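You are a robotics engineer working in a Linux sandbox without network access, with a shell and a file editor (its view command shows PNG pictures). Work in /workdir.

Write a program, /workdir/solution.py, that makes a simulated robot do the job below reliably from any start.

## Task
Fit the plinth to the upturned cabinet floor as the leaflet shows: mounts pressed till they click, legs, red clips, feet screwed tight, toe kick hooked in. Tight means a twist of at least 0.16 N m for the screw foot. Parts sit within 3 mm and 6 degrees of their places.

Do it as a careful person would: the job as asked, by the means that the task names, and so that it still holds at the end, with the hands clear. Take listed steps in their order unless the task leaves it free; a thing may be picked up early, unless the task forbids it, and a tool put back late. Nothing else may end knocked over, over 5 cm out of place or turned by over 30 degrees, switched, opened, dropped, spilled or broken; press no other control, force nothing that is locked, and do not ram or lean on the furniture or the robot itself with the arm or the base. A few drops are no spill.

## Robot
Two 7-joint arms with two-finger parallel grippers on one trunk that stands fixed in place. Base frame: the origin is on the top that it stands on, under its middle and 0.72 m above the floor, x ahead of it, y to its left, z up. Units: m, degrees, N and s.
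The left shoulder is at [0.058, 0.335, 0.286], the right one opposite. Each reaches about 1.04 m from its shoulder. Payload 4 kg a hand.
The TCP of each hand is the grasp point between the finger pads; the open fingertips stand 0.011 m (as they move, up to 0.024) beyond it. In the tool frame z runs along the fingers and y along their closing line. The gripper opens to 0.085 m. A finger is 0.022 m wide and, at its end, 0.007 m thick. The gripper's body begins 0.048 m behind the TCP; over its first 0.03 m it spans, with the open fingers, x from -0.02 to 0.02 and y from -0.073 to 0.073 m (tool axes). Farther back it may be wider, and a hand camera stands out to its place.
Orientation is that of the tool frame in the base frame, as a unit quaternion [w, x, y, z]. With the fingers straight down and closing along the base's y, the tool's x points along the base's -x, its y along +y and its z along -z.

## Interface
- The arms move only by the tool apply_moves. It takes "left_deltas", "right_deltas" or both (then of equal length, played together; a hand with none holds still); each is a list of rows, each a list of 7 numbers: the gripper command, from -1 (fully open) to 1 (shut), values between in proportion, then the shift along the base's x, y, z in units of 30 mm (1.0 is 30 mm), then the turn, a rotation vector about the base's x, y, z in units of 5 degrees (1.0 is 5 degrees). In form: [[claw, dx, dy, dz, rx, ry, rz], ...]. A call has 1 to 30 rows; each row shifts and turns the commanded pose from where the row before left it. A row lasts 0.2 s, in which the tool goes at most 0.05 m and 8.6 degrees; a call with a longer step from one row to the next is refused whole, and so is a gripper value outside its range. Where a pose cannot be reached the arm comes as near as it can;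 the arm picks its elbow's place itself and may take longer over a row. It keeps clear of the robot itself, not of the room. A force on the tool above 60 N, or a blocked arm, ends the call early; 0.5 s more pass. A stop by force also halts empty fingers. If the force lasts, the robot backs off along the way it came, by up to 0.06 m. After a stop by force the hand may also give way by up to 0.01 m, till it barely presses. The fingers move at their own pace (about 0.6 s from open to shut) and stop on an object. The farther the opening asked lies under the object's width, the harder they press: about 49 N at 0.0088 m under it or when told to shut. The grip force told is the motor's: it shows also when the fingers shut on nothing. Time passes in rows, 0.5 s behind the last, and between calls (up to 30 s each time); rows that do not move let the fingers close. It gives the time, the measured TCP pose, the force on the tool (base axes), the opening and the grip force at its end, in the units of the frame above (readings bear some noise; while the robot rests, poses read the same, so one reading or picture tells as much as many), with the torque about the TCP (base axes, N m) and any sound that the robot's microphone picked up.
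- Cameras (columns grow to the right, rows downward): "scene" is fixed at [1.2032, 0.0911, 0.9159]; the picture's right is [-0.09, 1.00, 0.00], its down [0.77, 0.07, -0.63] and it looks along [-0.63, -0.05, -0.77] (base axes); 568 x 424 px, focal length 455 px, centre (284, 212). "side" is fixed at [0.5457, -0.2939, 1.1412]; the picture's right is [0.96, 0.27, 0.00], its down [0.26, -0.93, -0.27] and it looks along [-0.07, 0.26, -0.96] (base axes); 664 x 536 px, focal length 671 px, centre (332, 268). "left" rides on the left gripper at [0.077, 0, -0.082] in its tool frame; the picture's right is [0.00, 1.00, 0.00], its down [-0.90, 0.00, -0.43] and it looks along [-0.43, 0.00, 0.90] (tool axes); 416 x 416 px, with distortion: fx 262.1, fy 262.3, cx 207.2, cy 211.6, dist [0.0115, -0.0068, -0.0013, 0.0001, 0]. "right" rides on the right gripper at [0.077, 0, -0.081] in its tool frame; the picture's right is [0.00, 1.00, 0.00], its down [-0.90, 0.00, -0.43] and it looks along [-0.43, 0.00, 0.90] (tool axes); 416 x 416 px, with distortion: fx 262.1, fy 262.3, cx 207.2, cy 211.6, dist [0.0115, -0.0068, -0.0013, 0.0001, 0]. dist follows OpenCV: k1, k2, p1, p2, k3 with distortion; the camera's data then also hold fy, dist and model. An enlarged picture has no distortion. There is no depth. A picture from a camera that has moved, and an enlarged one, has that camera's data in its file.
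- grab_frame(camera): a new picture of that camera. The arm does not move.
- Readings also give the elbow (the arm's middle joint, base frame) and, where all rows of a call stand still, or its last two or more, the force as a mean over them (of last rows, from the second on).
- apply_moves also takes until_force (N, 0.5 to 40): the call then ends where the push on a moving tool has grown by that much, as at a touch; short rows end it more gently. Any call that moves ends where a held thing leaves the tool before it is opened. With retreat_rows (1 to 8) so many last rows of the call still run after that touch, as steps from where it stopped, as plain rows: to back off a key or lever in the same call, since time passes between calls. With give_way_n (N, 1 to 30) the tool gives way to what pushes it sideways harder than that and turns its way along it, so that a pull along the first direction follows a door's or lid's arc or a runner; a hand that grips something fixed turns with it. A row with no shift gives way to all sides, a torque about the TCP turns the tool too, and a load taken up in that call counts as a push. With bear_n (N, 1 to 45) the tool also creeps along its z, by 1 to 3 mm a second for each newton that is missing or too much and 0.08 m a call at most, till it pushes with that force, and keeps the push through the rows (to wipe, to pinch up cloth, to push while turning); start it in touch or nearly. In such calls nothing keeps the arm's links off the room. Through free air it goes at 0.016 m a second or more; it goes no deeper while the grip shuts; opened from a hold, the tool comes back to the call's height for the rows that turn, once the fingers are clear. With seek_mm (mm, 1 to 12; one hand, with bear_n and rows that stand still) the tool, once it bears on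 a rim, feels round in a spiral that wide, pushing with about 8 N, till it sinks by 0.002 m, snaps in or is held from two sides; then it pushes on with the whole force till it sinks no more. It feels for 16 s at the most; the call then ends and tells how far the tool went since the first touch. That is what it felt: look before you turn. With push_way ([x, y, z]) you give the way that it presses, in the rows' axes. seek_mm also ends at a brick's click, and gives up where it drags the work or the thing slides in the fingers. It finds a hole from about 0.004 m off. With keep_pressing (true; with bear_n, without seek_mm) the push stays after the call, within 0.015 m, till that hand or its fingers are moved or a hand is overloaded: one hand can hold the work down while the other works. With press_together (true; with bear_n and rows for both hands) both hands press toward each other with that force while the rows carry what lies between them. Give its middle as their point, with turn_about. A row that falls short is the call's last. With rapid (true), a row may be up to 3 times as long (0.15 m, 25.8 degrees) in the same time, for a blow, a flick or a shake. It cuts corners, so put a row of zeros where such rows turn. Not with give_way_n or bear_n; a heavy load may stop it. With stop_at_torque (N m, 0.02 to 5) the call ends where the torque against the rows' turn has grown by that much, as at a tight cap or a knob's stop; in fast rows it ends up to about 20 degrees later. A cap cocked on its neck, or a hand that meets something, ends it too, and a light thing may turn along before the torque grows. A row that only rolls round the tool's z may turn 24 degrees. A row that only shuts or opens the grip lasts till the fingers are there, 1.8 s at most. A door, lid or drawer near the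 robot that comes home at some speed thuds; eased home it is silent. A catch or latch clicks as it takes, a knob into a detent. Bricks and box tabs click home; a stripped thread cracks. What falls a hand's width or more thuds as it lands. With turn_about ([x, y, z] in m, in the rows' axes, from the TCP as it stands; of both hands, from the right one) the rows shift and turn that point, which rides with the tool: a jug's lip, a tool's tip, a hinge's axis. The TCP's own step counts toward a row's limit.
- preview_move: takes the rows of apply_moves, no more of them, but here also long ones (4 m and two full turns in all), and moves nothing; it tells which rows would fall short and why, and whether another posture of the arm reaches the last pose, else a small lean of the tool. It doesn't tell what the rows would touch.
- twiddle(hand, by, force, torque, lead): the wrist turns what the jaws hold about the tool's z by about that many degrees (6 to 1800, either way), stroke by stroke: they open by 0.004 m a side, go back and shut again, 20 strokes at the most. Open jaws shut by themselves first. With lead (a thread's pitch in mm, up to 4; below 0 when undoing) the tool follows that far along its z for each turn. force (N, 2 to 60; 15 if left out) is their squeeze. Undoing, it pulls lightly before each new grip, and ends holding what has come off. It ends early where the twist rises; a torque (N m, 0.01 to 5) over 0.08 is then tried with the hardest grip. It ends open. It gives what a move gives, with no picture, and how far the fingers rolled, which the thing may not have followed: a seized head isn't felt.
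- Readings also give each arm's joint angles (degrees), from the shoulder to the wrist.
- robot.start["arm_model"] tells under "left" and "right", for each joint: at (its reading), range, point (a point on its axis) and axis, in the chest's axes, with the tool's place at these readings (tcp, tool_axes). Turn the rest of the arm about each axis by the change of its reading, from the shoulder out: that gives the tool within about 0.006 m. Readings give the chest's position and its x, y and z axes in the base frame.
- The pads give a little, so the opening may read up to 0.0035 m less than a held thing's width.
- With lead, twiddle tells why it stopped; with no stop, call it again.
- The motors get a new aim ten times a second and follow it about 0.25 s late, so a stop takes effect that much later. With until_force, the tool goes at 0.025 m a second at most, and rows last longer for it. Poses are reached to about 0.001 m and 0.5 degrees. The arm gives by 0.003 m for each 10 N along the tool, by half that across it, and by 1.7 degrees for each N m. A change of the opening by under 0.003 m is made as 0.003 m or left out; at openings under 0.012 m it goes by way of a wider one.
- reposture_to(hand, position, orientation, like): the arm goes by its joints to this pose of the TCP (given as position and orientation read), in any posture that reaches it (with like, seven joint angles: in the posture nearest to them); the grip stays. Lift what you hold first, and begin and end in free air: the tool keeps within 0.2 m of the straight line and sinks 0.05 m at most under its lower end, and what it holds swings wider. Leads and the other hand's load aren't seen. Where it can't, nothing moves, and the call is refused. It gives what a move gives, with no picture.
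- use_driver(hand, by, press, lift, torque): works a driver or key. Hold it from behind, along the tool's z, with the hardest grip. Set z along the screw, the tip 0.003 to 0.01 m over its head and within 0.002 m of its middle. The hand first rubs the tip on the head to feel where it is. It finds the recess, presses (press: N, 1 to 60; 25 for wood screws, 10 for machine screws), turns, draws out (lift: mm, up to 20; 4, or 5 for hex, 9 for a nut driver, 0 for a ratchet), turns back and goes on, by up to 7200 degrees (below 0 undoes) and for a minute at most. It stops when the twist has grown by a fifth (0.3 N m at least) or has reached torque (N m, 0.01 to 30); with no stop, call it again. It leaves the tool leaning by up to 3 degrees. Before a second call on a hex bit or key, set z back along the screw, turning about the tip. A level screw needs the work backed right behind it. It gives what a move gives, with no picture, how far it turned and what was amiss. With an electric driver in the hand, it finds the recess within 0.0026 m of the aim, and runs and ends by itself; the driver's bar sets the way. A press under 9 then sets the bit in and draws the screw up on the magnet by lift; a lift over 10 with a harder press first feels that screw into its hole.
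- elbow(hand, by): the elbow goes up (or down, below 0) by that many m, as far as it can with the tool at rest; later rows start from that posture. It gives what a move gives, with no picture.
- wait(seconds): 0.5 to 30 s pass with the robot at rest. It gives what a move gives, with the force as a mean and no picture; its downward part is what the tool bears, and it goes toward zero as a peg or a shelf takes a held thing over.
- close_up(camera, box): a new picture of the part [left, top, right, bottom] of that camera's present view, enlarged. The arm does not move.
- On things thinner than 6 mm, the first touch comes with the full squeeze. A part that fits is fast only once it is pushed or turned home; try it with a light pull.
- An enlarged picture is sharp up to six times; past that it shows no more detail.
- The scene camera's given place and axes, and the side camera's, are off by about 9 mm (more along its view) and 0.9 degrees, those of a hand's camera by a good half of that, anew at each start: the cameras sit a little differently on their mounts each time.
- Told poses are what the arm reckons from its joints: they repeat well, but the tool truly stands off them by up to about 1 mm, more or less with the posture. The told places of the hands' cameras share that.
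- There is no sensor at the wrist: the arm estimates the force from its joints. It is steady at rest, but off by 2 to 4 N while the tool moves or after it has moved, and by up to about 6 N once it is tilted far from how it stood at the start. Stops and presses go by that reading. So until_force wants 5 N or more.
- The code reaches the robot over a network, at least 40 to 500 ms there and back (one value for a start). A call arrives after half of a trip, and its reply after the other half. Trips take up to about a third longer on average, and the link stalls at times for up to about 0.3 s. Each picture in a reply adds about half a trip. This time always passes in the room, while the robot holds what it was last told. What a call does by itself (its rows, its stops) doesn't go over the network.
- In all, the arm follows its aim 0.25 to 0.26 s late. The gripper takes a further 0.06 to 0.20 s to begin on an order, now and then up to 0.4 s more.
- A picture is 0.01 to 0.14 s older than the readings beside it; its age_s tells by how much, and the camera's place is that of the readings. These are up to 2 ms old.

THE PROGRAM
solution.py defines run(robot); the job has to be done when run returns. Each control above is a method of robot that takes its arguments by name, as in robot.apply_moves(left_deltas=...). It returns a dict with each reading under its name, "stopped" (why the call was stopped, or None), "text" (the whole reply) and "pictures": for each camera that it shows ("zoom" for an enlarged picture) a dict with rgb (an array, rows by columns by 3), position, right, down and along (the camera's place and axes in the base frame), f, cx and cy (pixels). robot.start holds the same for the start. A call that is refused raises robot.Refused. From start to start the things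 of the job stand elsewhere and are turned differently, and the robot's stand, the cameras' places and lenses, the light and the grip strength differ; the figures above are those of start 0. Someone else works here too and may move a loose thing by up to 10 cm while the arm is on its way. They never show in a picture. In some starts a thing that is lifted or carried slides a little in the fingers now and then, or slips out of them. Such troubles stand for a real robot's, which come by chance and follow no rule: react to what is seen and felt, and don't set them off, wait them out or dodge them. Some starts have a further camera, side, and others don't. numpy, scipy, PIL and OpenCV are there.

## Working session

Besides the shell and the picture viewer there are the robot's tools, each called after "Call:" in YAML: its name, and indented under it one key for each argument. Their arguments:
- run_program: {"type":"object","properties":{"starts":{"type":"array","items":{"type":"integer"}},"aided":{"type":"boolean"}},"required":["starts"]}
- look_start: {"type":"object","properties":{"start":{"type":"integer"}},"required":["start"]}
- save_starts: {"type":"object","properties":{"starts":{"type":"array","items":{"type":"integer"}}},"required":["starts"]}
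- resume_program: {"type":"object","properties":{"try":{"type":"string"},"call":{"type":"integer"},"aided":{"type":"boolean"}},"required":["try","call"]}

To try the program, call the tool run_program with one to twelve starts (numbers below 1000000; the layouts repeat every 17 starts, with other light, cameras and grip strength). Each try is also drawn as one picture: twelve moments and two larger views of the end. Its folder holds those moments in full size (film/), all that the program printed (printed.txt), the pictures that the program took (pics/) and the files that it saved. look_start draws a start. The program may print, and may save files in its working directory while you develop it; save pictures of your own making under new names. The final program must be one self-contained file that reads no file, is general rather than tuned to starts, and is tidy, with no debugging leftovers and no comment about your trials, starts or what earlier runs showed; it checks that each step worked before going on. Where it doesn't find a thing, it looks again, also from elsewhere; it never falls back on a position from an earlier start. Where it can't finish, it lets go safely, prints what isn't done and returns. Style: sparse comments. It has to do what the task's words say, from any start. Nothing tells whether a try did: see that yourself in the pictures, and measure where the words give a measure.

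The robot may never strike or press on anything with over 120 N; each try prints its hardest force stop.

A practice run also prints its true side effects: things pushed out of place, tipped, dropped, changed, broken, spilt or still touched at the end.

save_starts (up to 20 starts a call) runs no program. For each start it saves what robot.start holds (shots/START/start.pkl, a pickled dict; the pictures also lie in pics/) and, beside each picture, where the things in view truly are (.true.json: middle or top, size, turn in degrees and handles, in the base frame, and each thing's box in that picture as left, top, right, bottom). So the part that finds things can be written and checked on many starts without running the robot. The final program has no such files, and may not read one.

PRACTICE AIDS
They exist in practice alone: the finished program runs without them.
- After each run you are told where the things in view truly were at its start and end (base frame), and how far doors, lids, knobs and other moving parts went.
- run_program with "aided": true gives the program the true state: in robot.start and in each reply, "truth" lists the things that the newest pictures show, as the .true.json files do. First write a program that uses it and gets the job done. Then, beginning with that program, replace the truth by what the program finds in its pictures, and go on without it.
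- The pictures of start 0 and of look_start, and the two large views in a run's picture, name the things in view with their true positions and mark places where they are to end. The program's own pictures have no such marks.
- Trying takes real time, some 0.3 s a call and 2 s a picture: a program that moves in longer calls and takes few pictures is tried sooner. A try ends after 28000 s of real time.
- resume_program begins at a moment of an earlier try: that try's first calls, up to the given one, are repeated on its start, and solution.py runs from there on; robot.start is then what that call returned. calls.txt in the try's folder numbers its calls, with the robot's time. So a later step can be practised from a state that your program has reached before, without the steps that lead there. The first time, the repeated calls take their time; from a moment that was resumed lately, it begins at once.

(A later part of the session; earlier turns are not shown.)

View /workdir/v/a.png

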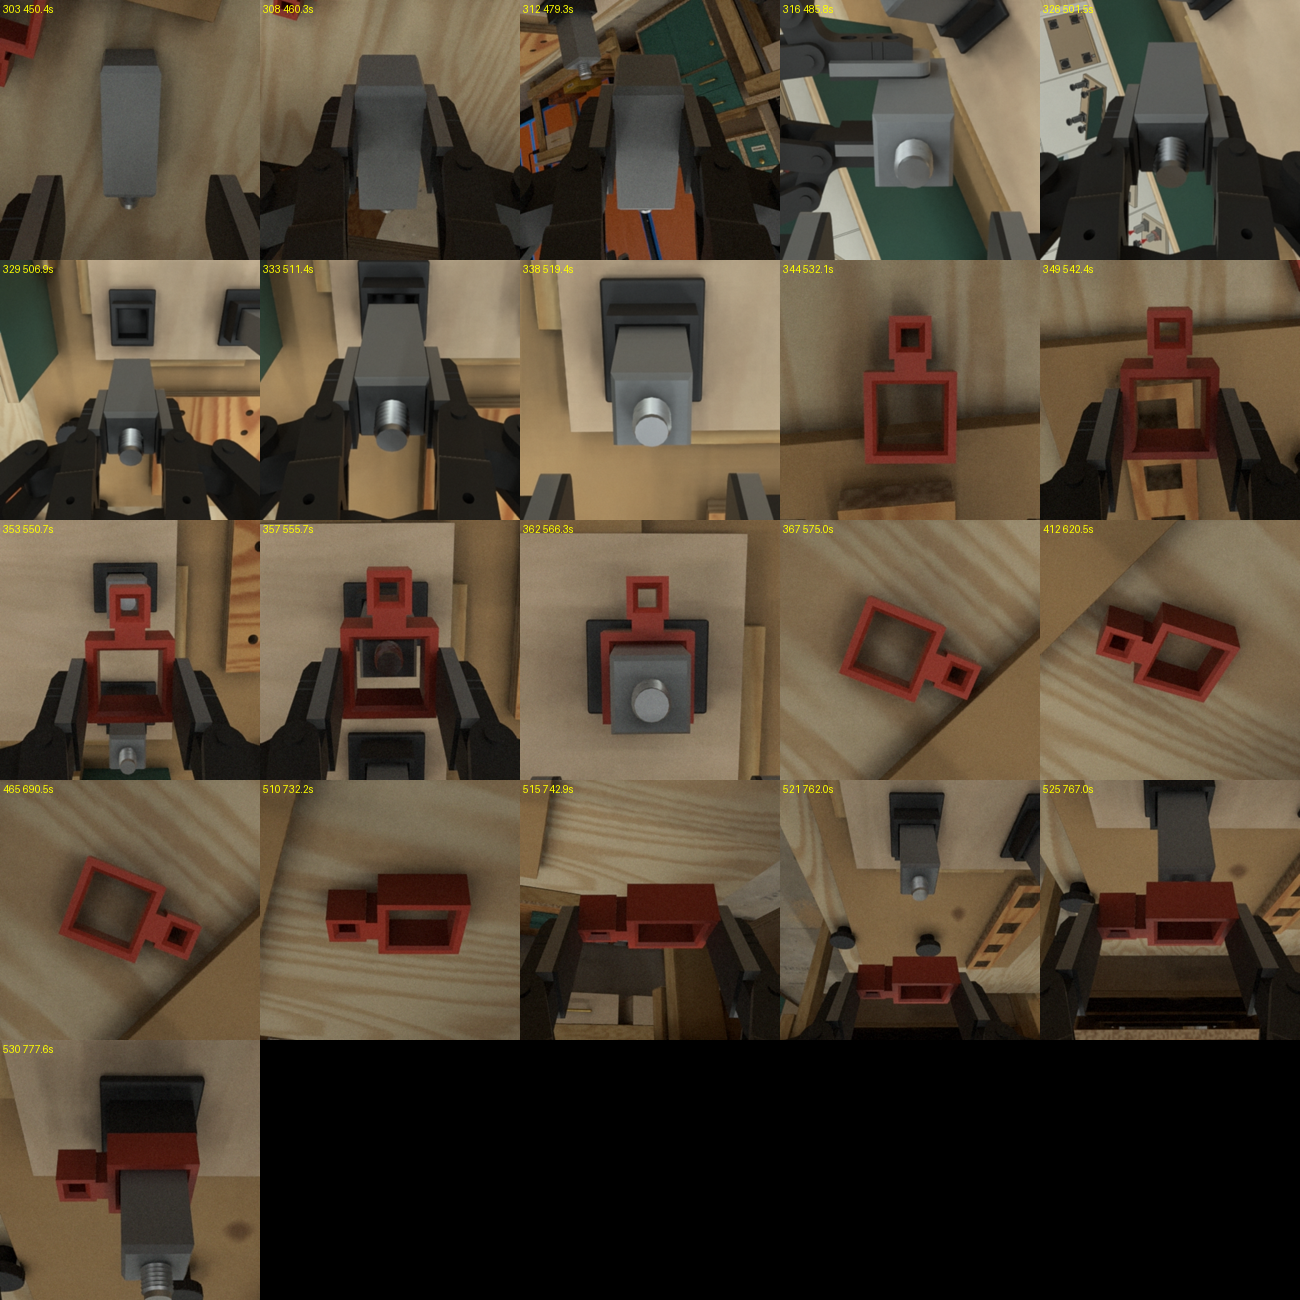

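Call:
run_program:
  starts: [31013,47207,58331,120450,233777,345681,500123,871009]

```text
start 31013: the program ran to its end; ended at 1662 s after 657 calls; force stops 0; side effects: none; picture: runs/030_start31013/film.png
truly, at the start (base frame, m): square plinth leg middle [0.569, 0.216, 0.056], turned 45.0 degrees; square plinth leg middle [0.457, 0.24, 0.042], turned 116.0 degrees; square plinth leg middle [0.675, 0.385, 0.056], turned 40.0 degrees; square plinth leg middle [0.621, 0.185, 0.056], turned 139.0 degrees; toe kick clip middle [0.708, 0.076, 0.022], turned -119.0 degrees; toe kick clip middle [0.651, 0.127, 0.022], turned -71.0 degrees; toe kick middle [0.383, 0.105, 0.063], turned 45.0 degrees; leg mount middle [0.153, -0.265, 0.032], turned -134.0 degrees; leg mount middle [0.378, -0.244, 0.034], turned 45.0 degrees; leg mount middle [0.148, -0.088, 0.023], turned 89.0 degrees; leg mount middle [0.318, -0.184, 0.034], turned 45.0 degrees; screw foot middle [0.083, -0.179, 0.028], turned -176.0 degrees; screw foot middle [0.207, -0.305, 0.028], turned -7.0 degrees; screw foot middle [0.725, 0.2, 0.028], turned -153.0 degrees; screw foot middle [0.521, 0.377, 0.014], turned -143.0 degrees; plinth leaflet middle [0.228, 0.239, 0.133], turned 39.0 degrees
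truly, at the end (base frame, m): square plinth leg middle [0.371, -0.045, 0.079], turned 46.0 degrees; square plinth leg middle [0.535, 0.117, 0.079], turned 136.0 degrees; square plinth leg middle [0.612, 0.038, 0.079], turned 44.0 degrees; square plinth leg middle [0.449, -0.123, 0.079], turned 133.0 degrees; toe kick clip middle [0.456, -0.131, 0.064], turned 43.0 degrees; toe kick clip middle [0.62, 0.031, 0.064], turned 43.0 degrees; toe kick middle [0.559, -0.072, 0.081], turned 45.0 degrees; leg mount middle [0.371, -0.045, 0.038], turned -135.0 degrees; leg mount middle [0.612, 0.038, 0.038], turned 45.0 degrees; leg mount middle [0.535, 0.117, 0.038], turned 45.0 degrees; leg mount middle [0.449, -0.123, 0.038], turned 45.0 degrees; screw foot middle [0.449, -0.123, 0.121], turned 14.0 degrees; screw foot middle [0.371, -0.045, 0.121], turned 107.0 degrees; screw foot middle [0.612, 0.038, 0.121], turned -167.0 degrees; screw foot middle [0.535, 0.117, 0.121], turned -59.0 degrees
Trying again: the leg is not seen where it was.

start 47207: the program ran to its end; ended at 1886 s after 726 calls; force stops 0; side effects: none; picture: runs/030_start47207/film.png
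truly, at the start (base frame, m): square plinth leg middle [0.569, 0.216, 0.056], turned 45.0 degrees; square plinth leg middle [0.768, 0.119, 0.056], turned -161.0 degrees; square plinth leg middle [0.528, 0.279, 0.056], turned 130.0 degrees; square plinth leg middle [0.517, 0.334, 0.042], turned 60.0 degrees; toe kick clip middle [0.726, 0.068, 0.022], turned 104.0 degrees; toe kick clip middle [0.638, 0.173, 0.022], turned -29.0 degrees; toe kick middle [0.383, 0.105, 0.063], turned 45.0 degrees; leg mount middle [0.25, -0.359, 0.032], turned -63.0 degrees; leg mount middle [0.378, -0.244, 0.034], turned 45.0 degrees; leg mount middle [0.115, -0.087, 0.016], turned -168.0 degrees; leg mount middle [0.18, -0.017, 0.021], turned 25.0 degrees; screw foot middle [0.124, -0.229, 0.028], turned 155.0 degrees; screw foot middle [0.284, -0.152, 0.028], turned 134.0 degrees; screw foot middle [0.733, 0.192, 0.028], turned -152.0 degrees; screw foot middle [0.826, 0.281, 0.028], turned 119.0 degrees; upturned cabinet floor middle [0.499, -0.011, 0.023], turned 45.0 degrees
truly, at the end (base frame, m): square plinth leg middle [0.535, 0.116, 0.079], turned 45.0 degrees; square plinth leg middle [0.371, -0.045, 0.079], turned -135.0 degrees; square plinth leg middle [0.612, 0.039, 0.079], turned 134.0 degrees; square plinth leg middle [0.449, -0.123, 0.079], turned 44.0 degrees; toe kick clip middle [0.456, -0.13, 0.064], turned 44.0 degrees; toe kick clip middle [0.619, 0.032, 0.064], turned 44.0 degrees; toe kick middle [0.559, -0.07, 0.081], turned 45.0 degrees; leg mount middle [0.612, 0.038, 0.038], turned 45.0 degrees; leg mount middle [0.449, -0.123, 0.038], turned 45.0 degrees; leg mount middle [0.371, -0.045, 0.038], turned -135.0 degrees; leg mount middle [0.535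, 0.117, 0.038], turned -135.0 degrees; screw foot middle [0.371, -0.045, 0.121], turned 166.0 degrees; screw foot middle [0.449, -0.123, 0.121], turned 172.0 degrees; screw foot middle [0.612, 0.039, 0.121], turned -151.0 degrees; screw foot middle [0.535, 0.116, 0.121], turned 137.0 degrees
Trying again: the left hand missed the clip.
Trying again: the left hand missed the foot.

start 58331: the program ran to its end; ended at 1731 s after 656 calls; force stops 0; side effects: none; picture: runs/030_start58331/film.png
truly, at the start (base frame, m): square plinth leg middle [0.569, 0.216, 0.056], turned 45.0 degrees; square plinth leg middle [0.612, 0.194, 0.056], turned 43.0 degrees; square plinth leg middle [0.57, 0.422, 0.013], turned -31.0 degrees; square plinth leg middle [0.535, 0.324, 0.042], turned 46.0 degrees; toe kick clip middle [0.754, 0.167, 0.022], turned -2.0 degrees; toe kick clip middle [0.844, 0.326, 0.008], turned 147.0 degrees; toe kick middle [0.383, 0.105, 0.063], turned 45.0 degrees; leg mount middle [0.232, -0.35, 0.03], turned 66.0 degrees; leg mount middle [0.284, -0.113, 0.03], turned -176.0 degrees; leg mount middle [0.247, -0.255, 0.034], turned 45.0 degrees; leg mount middle [0.145, -0.125, 0.032], turned -11.0 degrees; screw foot middle [0.115, -0.226, 0.028], turned -24.0 degrees; screw foot middle [0.228, -0.06, 0.028], turned 54.0 degrees; screw foot middle [0.716, 0.233, 0.028], turned -58.0 degrees; screw foot middle [0.825, 0.206, 0.028], turned 165.0 degrees; upturned cabinet floor middle [0.499, -0.011, 0.023], turned 45.0 degrees
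truly, at the end (base frame, m): square plinth leg middle [0.449, -0.124, 0.079], turned -46.0 degrees; square plinth leg middle [0.535, 0.117, 0.079], turned 46.0 degrees; square plinth leg middle [0.612, 0.038, 0.079], turned -136.0 degrees; square plinth leg middle [0.371, -0.045, 0.079], turned -44.0 degrees; toe kick clip middle [0.619, 0.031, 0.064], turned 44.0 degrees; toe kick clip middle [0.456, -0.131, 0.064], turned 44.0 degrees; toe kick middle [0.558, -0.071, 0.081], turned 45.0 degrees; leg mount middle [0.612, 0.038, 0.038], turned -135.0 degrees; leg mount middle [0.535, 0.117, 0.038], turned -134.0 degrees; leg mount middle [0.449, -0.124, 0.038], turned 45.0 degrees; leg mount middle [0.371, -0.045, 0.038], turned 45.0 degrees; screw foot middle [0.371, -0.045, 0.121], turned -149.0 degrees; screw foot middle [0.449, -0.124, 0.121], turned -163.0 degrees; screw foot middle [0.612, 0.038, 0.121], turned -97.0 degrees; screw foot middle [0.535, 0.117, 0.121], turned -176.0 degrees
Trying again: the left hand missed the foot.

start 120450: the program ran to its end; ended at 1715 s after 668 calls; force stops 0; side effects: none; picture: runs/030_start120450/film.png
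truly, at the start (base frame, m): square plinth leg middle [0.569, 0.216, 0.056], turned 45.0 degrees; square plinth leg middle [0.457, 0.24, 0.042], turned 116.0 degrees; square plinth leg middle [0.675, 0.385, 0.056], turned 40.0 degrees; square plinth leg middle [0.621, 0.185, 0.056], turned 139.0 degrees; toe kick clip middle [0.708, 0.076, 0.022], turned -119.0 degrees; toe kick clip middle [0.651, 0.127, 0.022], turned -71.0 degrees; toe kick middle [0.383, 0.105, 0.063], turned 45.0 degrees; leg mount middle [0.153, -0.265, 0.032], turned -134.0 degrees; leg mount middle [0.378, -0.244, 0.034], turned 45.0 degrees; leg mount middle [0.148, -0.088, 0.023], turned 89.0 degrees; leg mount middle [0.318, -0.184, 0.034], turned 45.0 degrees; screw foot middle [0.083, -0.179, 0.028], turned -176.0 degrees; screw foot middle [0.207, -0.305, 0.028], turned -7.0 degrees; screw foot middle [0.725, 0.2, 0.028], turned -153.0 degrees; screw foot middle [0.521, 0.377, 0.014], turned -143.0 degrees; plinth leaflet middle [0.228, 0.239, 0.133], turned 39.0 degrees
truly, at the end (base frame, m): square plinth leg middle [0.612, 0.039, 0.079], turned 44.0 degrees; square plinth leg middle [0.535, 0.117, 0.079], turned 136.0 degrees; square plinth leg middle [0.449, -0.124, 0.079], turned -46.0 degrees; square plinth leg middle [0.371, -0.045, 0.079], turned 135.0 degrees; toe kick clip middle [0.456, -0.132, 0.064], turned 44.0 degrees; toe kick clip middle [0.619, 0.031, 0.064], turned 44.0 degrees; toe kick middle [0.559, -0.071, 0.081], turned 45.0 degrees; leg mount middle [0.371, -0.045, 0.038], turned -135.0 degrees; leg mount middle [0.612, 0.038, 0.038], turned 45.0 degrees; leg mount middle [0.535, 0.117, 0.038], turned 45.0 degrees; leg mount middle [0.449, -0.123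, 0.038], turned 45.0 degrees; screw foot middle [0.612, 0.039, 0.121], turned 32.0 degrees; screw foot middle [0.371, -0.045, 0.121], turned 106.0 degrees; screw foot middle [0.449, -0.124, 0.121], turned -61.0 degrees; screw foot middle [0.535, 0.117, 0.121], turned -65.0 degrees
Trying again: the leg is not seen where it was.

start 233777: the program ran to its end; ended at 1842 s after 718 calls; force stops 0; side effects: none; picture: runs/030_start233777/film.png
truly, at the start (base frame, m): square plinth leg middle [0.569, 0.216, 0.056], turned 45.0 degrees; square plinth leg middle [0.543, 0.25, 0.056], turned -49.0 degrees; square plinth leg middle [0.839, 0.314, 0.042], turned 63.0 degrees; square plinth leg middle [0.652, 0.181, 0.056], turned 53.0 degrees; toe kick clip middle [0.827, 0.228, 0.022], turned 67.0 degrees; toe kick clip middle [0.643, 0.396, 0.022], turned -120.0 degrees; toe kick middle [0.383, 0.105, 0.063], turned 45.0 degrees; leg mount middle [0.112, -0.133, 0.032], turned 31.0 degrees; leg mount middle [0.378, -0.244, 0.034], turned 45.0 degrees; leg mount middle [0.15, -0.061, 0.019], turned -41.0 degrees; leg mount middle [0.198, -0.151, 0.032], turned 133.0 degrees; screw foot middle [0.138, -0.393, 0.014], turned -21.0 degrees; screw foot middle [0.26, -0.366, 0.028], turned 46.0 degrees; screw foot middle [0.723, 0.29, 0.028], turned -120.0 degrees; screw foot middle [0.733, 0.428, 0.014], turned 112.0 degrees; plinth leaflet middle [0.263, 0.239, 0.133], turned 44.0 degrees
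truly, at the end (base frame, m): square plinth leg middle [0.535, 0.116, 0.079], turned 46.0 degrees; square plinth leg middle [0.449, -0.124, 0.079], turned -136.0 degrees; square plinth leg middle [0.371, -0.045, 0.079], turned -44.0 degrees; square plinth leg middle [0.613, 0.038, 0.079], turned 45.0 degrees; toe kick clip middle [0.62, 0.03, 0.064], turned 45.0 degrees; toe kick clip middle [0.456, -0.131, 0.064], turned 44.0 degrees; toe kick middle [0.559, -0.072, 0.081], turned 44.0 degrees; leg mount middle [0.371, -0.045, 0.038], turned 45.0 degrees; leg mount middle [0.449, -0.124, 0.038], turned 45.0 degrees; leg mount middle [0.535, 0.116, 0.038], turned -134.0 degrees; leg mount middle [0.612, 0.038, 0.038], turned -135.0 degrees; screw foot middle [0.535, 0.116, 0.121], turned 60.0 degrees; screw foot middle [0.371, -0.045, 0.121], turned -178.0 degrees; screw foot middle [0.613, 0.038, 0.121], turned -61.0 degrees; screw foot middle [0.449, -0.124, 0.121], turned -165.0 degrees
Trying again: the mount slipped out of the left hand.
Trying again: the left hand missed the foot.

start 345681: the program ran to its end; ended at 1791 s after 723 calls; force stops 0; side effects: none; picture: runs/030_start345681/film.png
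truly, at the start (base frame, m): square plinth leg middle [0.569, 0.216, 0.056], turned 45.0 degrees; square plinth leg middle [0.631, 0.365, 0.056], turned 130.0 degrees; square plinth leg middle [0.531, 0.355, 0.013], turned -113.0 degrees; square plinth leg middle [0.668, 0.397, 0.056], turned -98.0 degrees; toe kick clip middle [0.768, 0.038, 0.016], turned -12.0 degrees; toe kick clip middle [0.757, 0.157, 0.022], turned 104.0 degrees; toe kick middle [0.383, 0.105, 0.063], turned 45.0 degrees; leg mount middle [0.114, -0.251, 0.024], turned 52.0 degrees; leg mount middle [0.074, -0.157, 0.023], turned 118.0 degrees; leg mount middle [0.188, -0.022, 0.016], turned -142.0 degrees; leg mount middle [0.175, -0.292, 0.032], turned -59.0 degrees; screw foot middle [0.267, -0.111, 0.028], turned -165.0 degrees; screw foot middle [0.174, -0.429, 0.014], turned 19.0 degrees; screw foot middle [0.7, 0.219, 0.028], turned 45.0 degrees; screw foot middle [0.812, 0.231, 0.028], turned 138.0 degrees; plinth leaflet middle [0.272, 0.265, 0.133], turned 53.0 degrees
truly, at the end (base frame, m): square plinth leg middle [0.535, 0.116, 0.079], turned 46.0 degrees; square plinth leg middle [0.449, -0.123, 0.079], turned 44.0 degrees; square plinth leg middle [0.371, -0.046, 0.079], turned 45.0 degrees; square plinth leg middle [0.612, 0.038, 0.079], turned -136.0 degrees; toe kick clip middle [0.62, 0.03, 0.064], turned 45.0 degrees; toe kick clip middle [0.456, -0.13, 0.064], turned 44.0 degrees; toe kick middle [0.559, -0.071, 0.081], turned 44.0 degrees; leg mount middle [0.371, -0.046, 0.038], turned 44.0 degrees; leg mount middle [0.449, -0.124, 0.038], turned -135.0 degrees; leg mount middle [0.535, 0.116, 0.038], turned -135.0 degrees; leg mount middle [0.612, 0.038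, 0.038], turned 45.0 degrees; screw foot middle [0.449, -0.123, 0.121], turned 21.0 degrees; screw foot middle [0.535, 0.116, 0.121], turned -129.0 degrees; screw foot middle [0.612, 0.038, 0.121], turned 94.0 degrees; screw foot middle [0.371, -0.046, 0.121], turned 150.0 degrees
Trying again: the left hand missed the mount.

start 500123: the program ran to its end; ended at 2121 s after 807 calls; force stops 0; side effects: none; picture: runs/030_start500123/film.png
truly, at the start (base frame, m): square plinth leg middle [0.569, 0.216, 0.056], turned 45.0 degrees; square plinth leg middle [0.736, 0.465, 0.013], turned 59.0 degrees; square plinth leg middle [0.826, 0.198, 0.056], turned 126.0 degrees; square plinth leg middle [0.653, 0.126, 0.056], turned 151.0 degrees; toe kick clip middle [0.834, 0.321, 0.008], turned -22.0 degrees; toe kick clip middle [0.754, 0.386, 0.016], turned 130.0 degrees; toe kick middle [0.383, 0.105, 0.063], turned 45.0 degrees; leg mount middle [0.18, -0.298, 0.032], turned 133.0 degrees; leg mount middle [0.235, -0.38, 0.023], turned -154.0 degrees; leg mount middle [0.247, -0.255, 0.034], turned 45.0 degrees; leg mount middle [0.113, -0.116, 0.023], turned 169.0 degrees; screw foot middle [0.107, -0.231, 0.028], turned 160.0 degrees; screw foot middle [0.214, -0.098, 0.028], turned 173.0 degrees; screw foot middle [0.73, 0.209, 0.028], turned 102.0 degrees; screw foot middle [0.832, 0.101, 0.014], turned -74.0 degrees; plinth leaflet middle [0.265, 0.266, 0.133], turned 44.0 degrees
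truly, at the end (base frame, m): square plinth leg middle [0.535, 0.116, 0.079], turned 46.0 degrees; square plinth leg middle [0.371, -0.045, 0.079], turned -45.0 degrees; square plinth leg middle [0.449, -0.124, 0.079], turned 44.0 degrees; square plinth leg middle [0.612, 0.038, 0.079], turned 135.0 degrees; toe kick clip middle [0.619, 0.031, 0.064], turned 45.0 degrees; toe kick clip middle [0.456, -0.131, 0.064], turned 43.0 degrees; toe kick middle [0.559, -0.071, 0.081], turned 45.0 degrees; leg mount middle [0.612, 0.038, 0.038], turned -135.0 degrees; leg mount middle [0.535, 0.116, 0.038], turned -135.0 degrees; leg mount middle [0.449, -0.123, 0.038], turned 45.0 degrees; leg mount middle [0.371, -0.045, 0.038], turned -136.0 degrees; screw foot middle [0.535, 0.116, 0.121], turned -77.0 degrees; screw foot middle [0.371, -0.045, 0.121], turned -179.0 degrees; screw foot middle [0.612, 0.038, 0.121], turned 154.0 degrees; screw foot middle [0.449, -0.124, 0.121], turned 13.0 degrees
Trying again: the left hand missed the clip.
Trying again: the left hand missed the clip.
Trying again: the left hand missed the clip.

start 871009: the program ran to its end; ended at 1843 s after 670 calls; force stops 0; side effects: none; picture: runs/030_start871009/film.png
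truly, at the start (base frame, m): square plinth leg middle [0.605, 0.18, 0.056], turned 45.0 degrees; square plinth leg middle [0.792, 0.422, 0.013], turned 117.0 degrees; square plinth leg middle [0.837, 0.154, 0.056], turned -103.0 degrees; square plinth leg middle [0.623, 0.35, 0.042], turned -24.0 degrees; toe kick clip middle [0.581, 0.236, 0.022], turned -18.0 degrees; toe kick clip middle [0.817, 0.353, 0.008], turned 4.0 degrees; toe kick middle [0.418, 0.07, 0.063], turned 45.0 degrees; leg mount middle [0.193, -0.35, 0.023], turned 44.0 degrees; leg mount middle [0.414, -0.279, 0.034], turned 45.0 degrees; leg mount middle [0.182, -0.144, 0.032], turned 4.0 degrees; leg mount middle [0.288, -0.396, 0.03], turned 163.0 degrees; screw foot middle [0.155, -0.216, 0.028], turned 133.0 degrees; screw foot middle [0.259, -0.218, 0.028], turned 73.0 degrees; screw foot middle [0.709, 0.186, 0.028], turned -150.0 degrees; screw foot middle [0.669, 0.132, 0.028], turned -40.0 degrees; plinth leaflet middle [0.302, 0.238, 0.133], turned 58.0 degrees
truly, at the end (base frame, m): square plinth leg middle [0.647, 0.003, 0.079], turned 44.0 degrees; square plinth leg middle [0.406, -0.081, 0.079], turned 46.0 degrees; square plinth leg middle [0.484, -0.159, 0.079], turned -135.0 degrees; square plinth leg middle [0.57, 0.081, 0.079], turned -44.0 degrees; toe kick clip middle [0.491, -0.166, 0.064], turned 45.0 degrees; toe kick clip middle [0.655, -0.005, 0.064], turned 44.0 degrees; toe kick middle [0.594, -0.107, 0.081], turned 44.0 degrees; leg mount middle [0.57, 0.081, 0.038], turned 45.0 degrees; leg mount middle [0.484, -0.159, 0.038], turned 45.0 degrees; leg mount middle [0.647, 0.003, 0.038], turned 45.0 degrees; leg mount middle [0.406, -0.081, 0.038],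 turned -135.0 degrees; screw foot middle [0.647, 0.003, 0.121], turned 179.0 degrees; screw foot middle [0.406, -0.081, 0.121], turned 106.0 degrees; screw foot middle [0.484, -0.159, 0.121], turned -71.0 degrees; screw foot middle [0.57, 0.081, 0.121], turned -56.0 degrees
Trying again: the left hand missed the mount.
```

```bash
cd /workdir; cmp solution.py clean_028.py && cmp solution.py runs/030_start871009/solution.py && echo "solution.py is the tried file"; cat runs/028_*/printed.txt runs/029_*/printed.txt runs/030_*/printed.txt | sort | uniq -c; echo "misses: $(cat runs/02[89]_*/printed.txt runs/030_*/printed.txt | grep -c missed) in $(grep -l missed runs/02[89]_*/printed.txt runs/030_*/printed.txt | wc -l) tries"; grep -l Stopped runs/02[89]_*/printed.txt runs/030_*/printed.txt; ls runs/030_start233777/film
```

```text
solution.py is the tried file
      8 Trying again: the left hand missed the clip.
      8 Trying again: the left hand missed the foot.
      4 Trying again: the left hand missed the mount.
      2 Trying again: the leg is not seen where it was.
      1 Trying again: the leg slipped out of the left hand.
      1 Trying again: the mount slipped out of the left hand.
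      1 Trying again: the right hand missed the clip.
misses: 21 in 14 tries
00_0s.png
01_42s.png
02_101s.png
03_179s.png
04_251s.png
05_346s.png
06_533s.png
07_810s.png
08_1054s.png
09_1275s.png
10_1612s.png
11_1842s.png
```

View /workdir/runs/030_start233777/film.png

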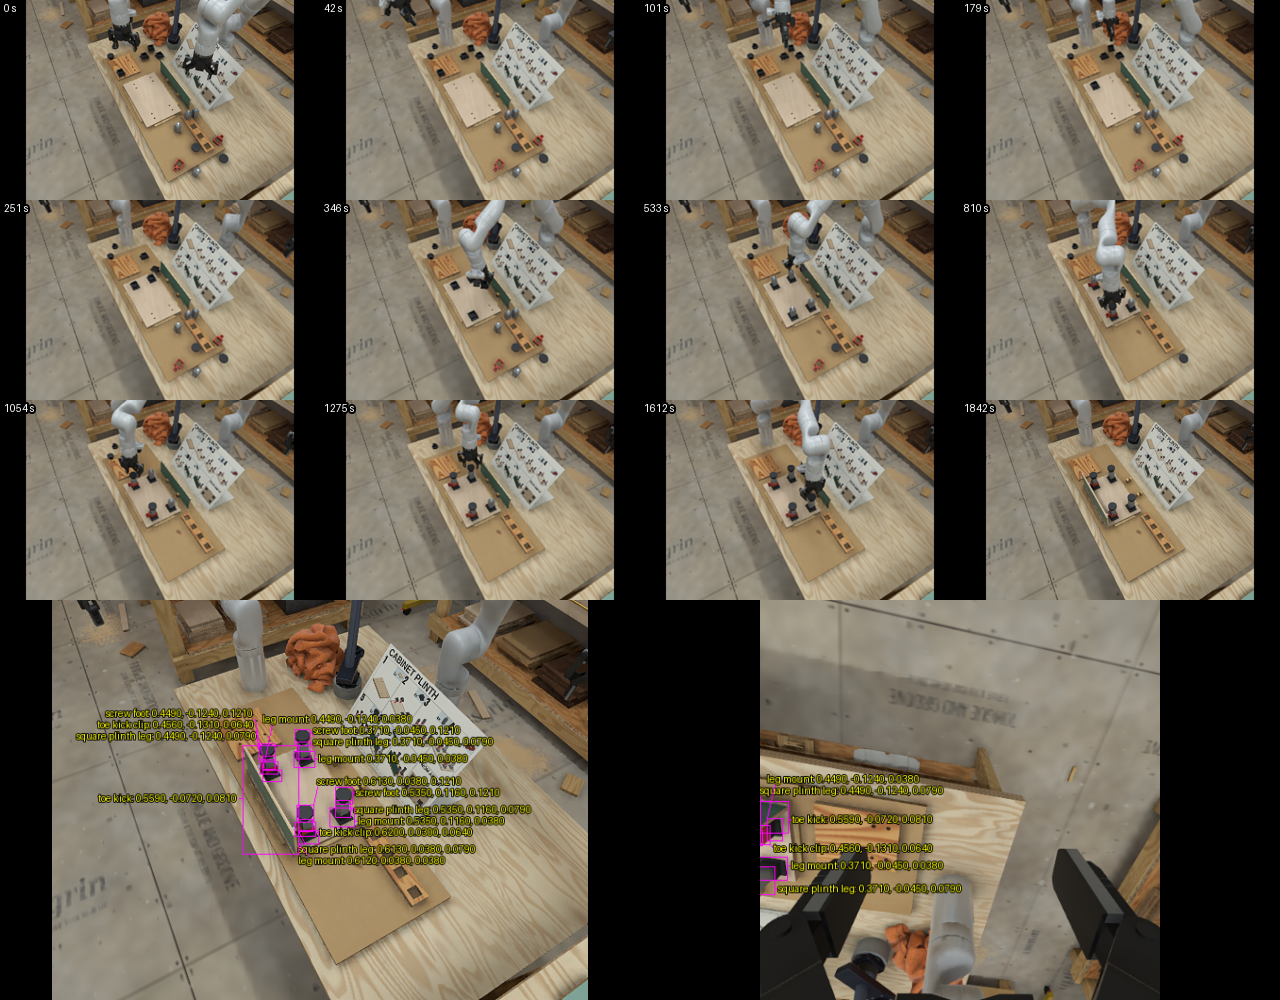

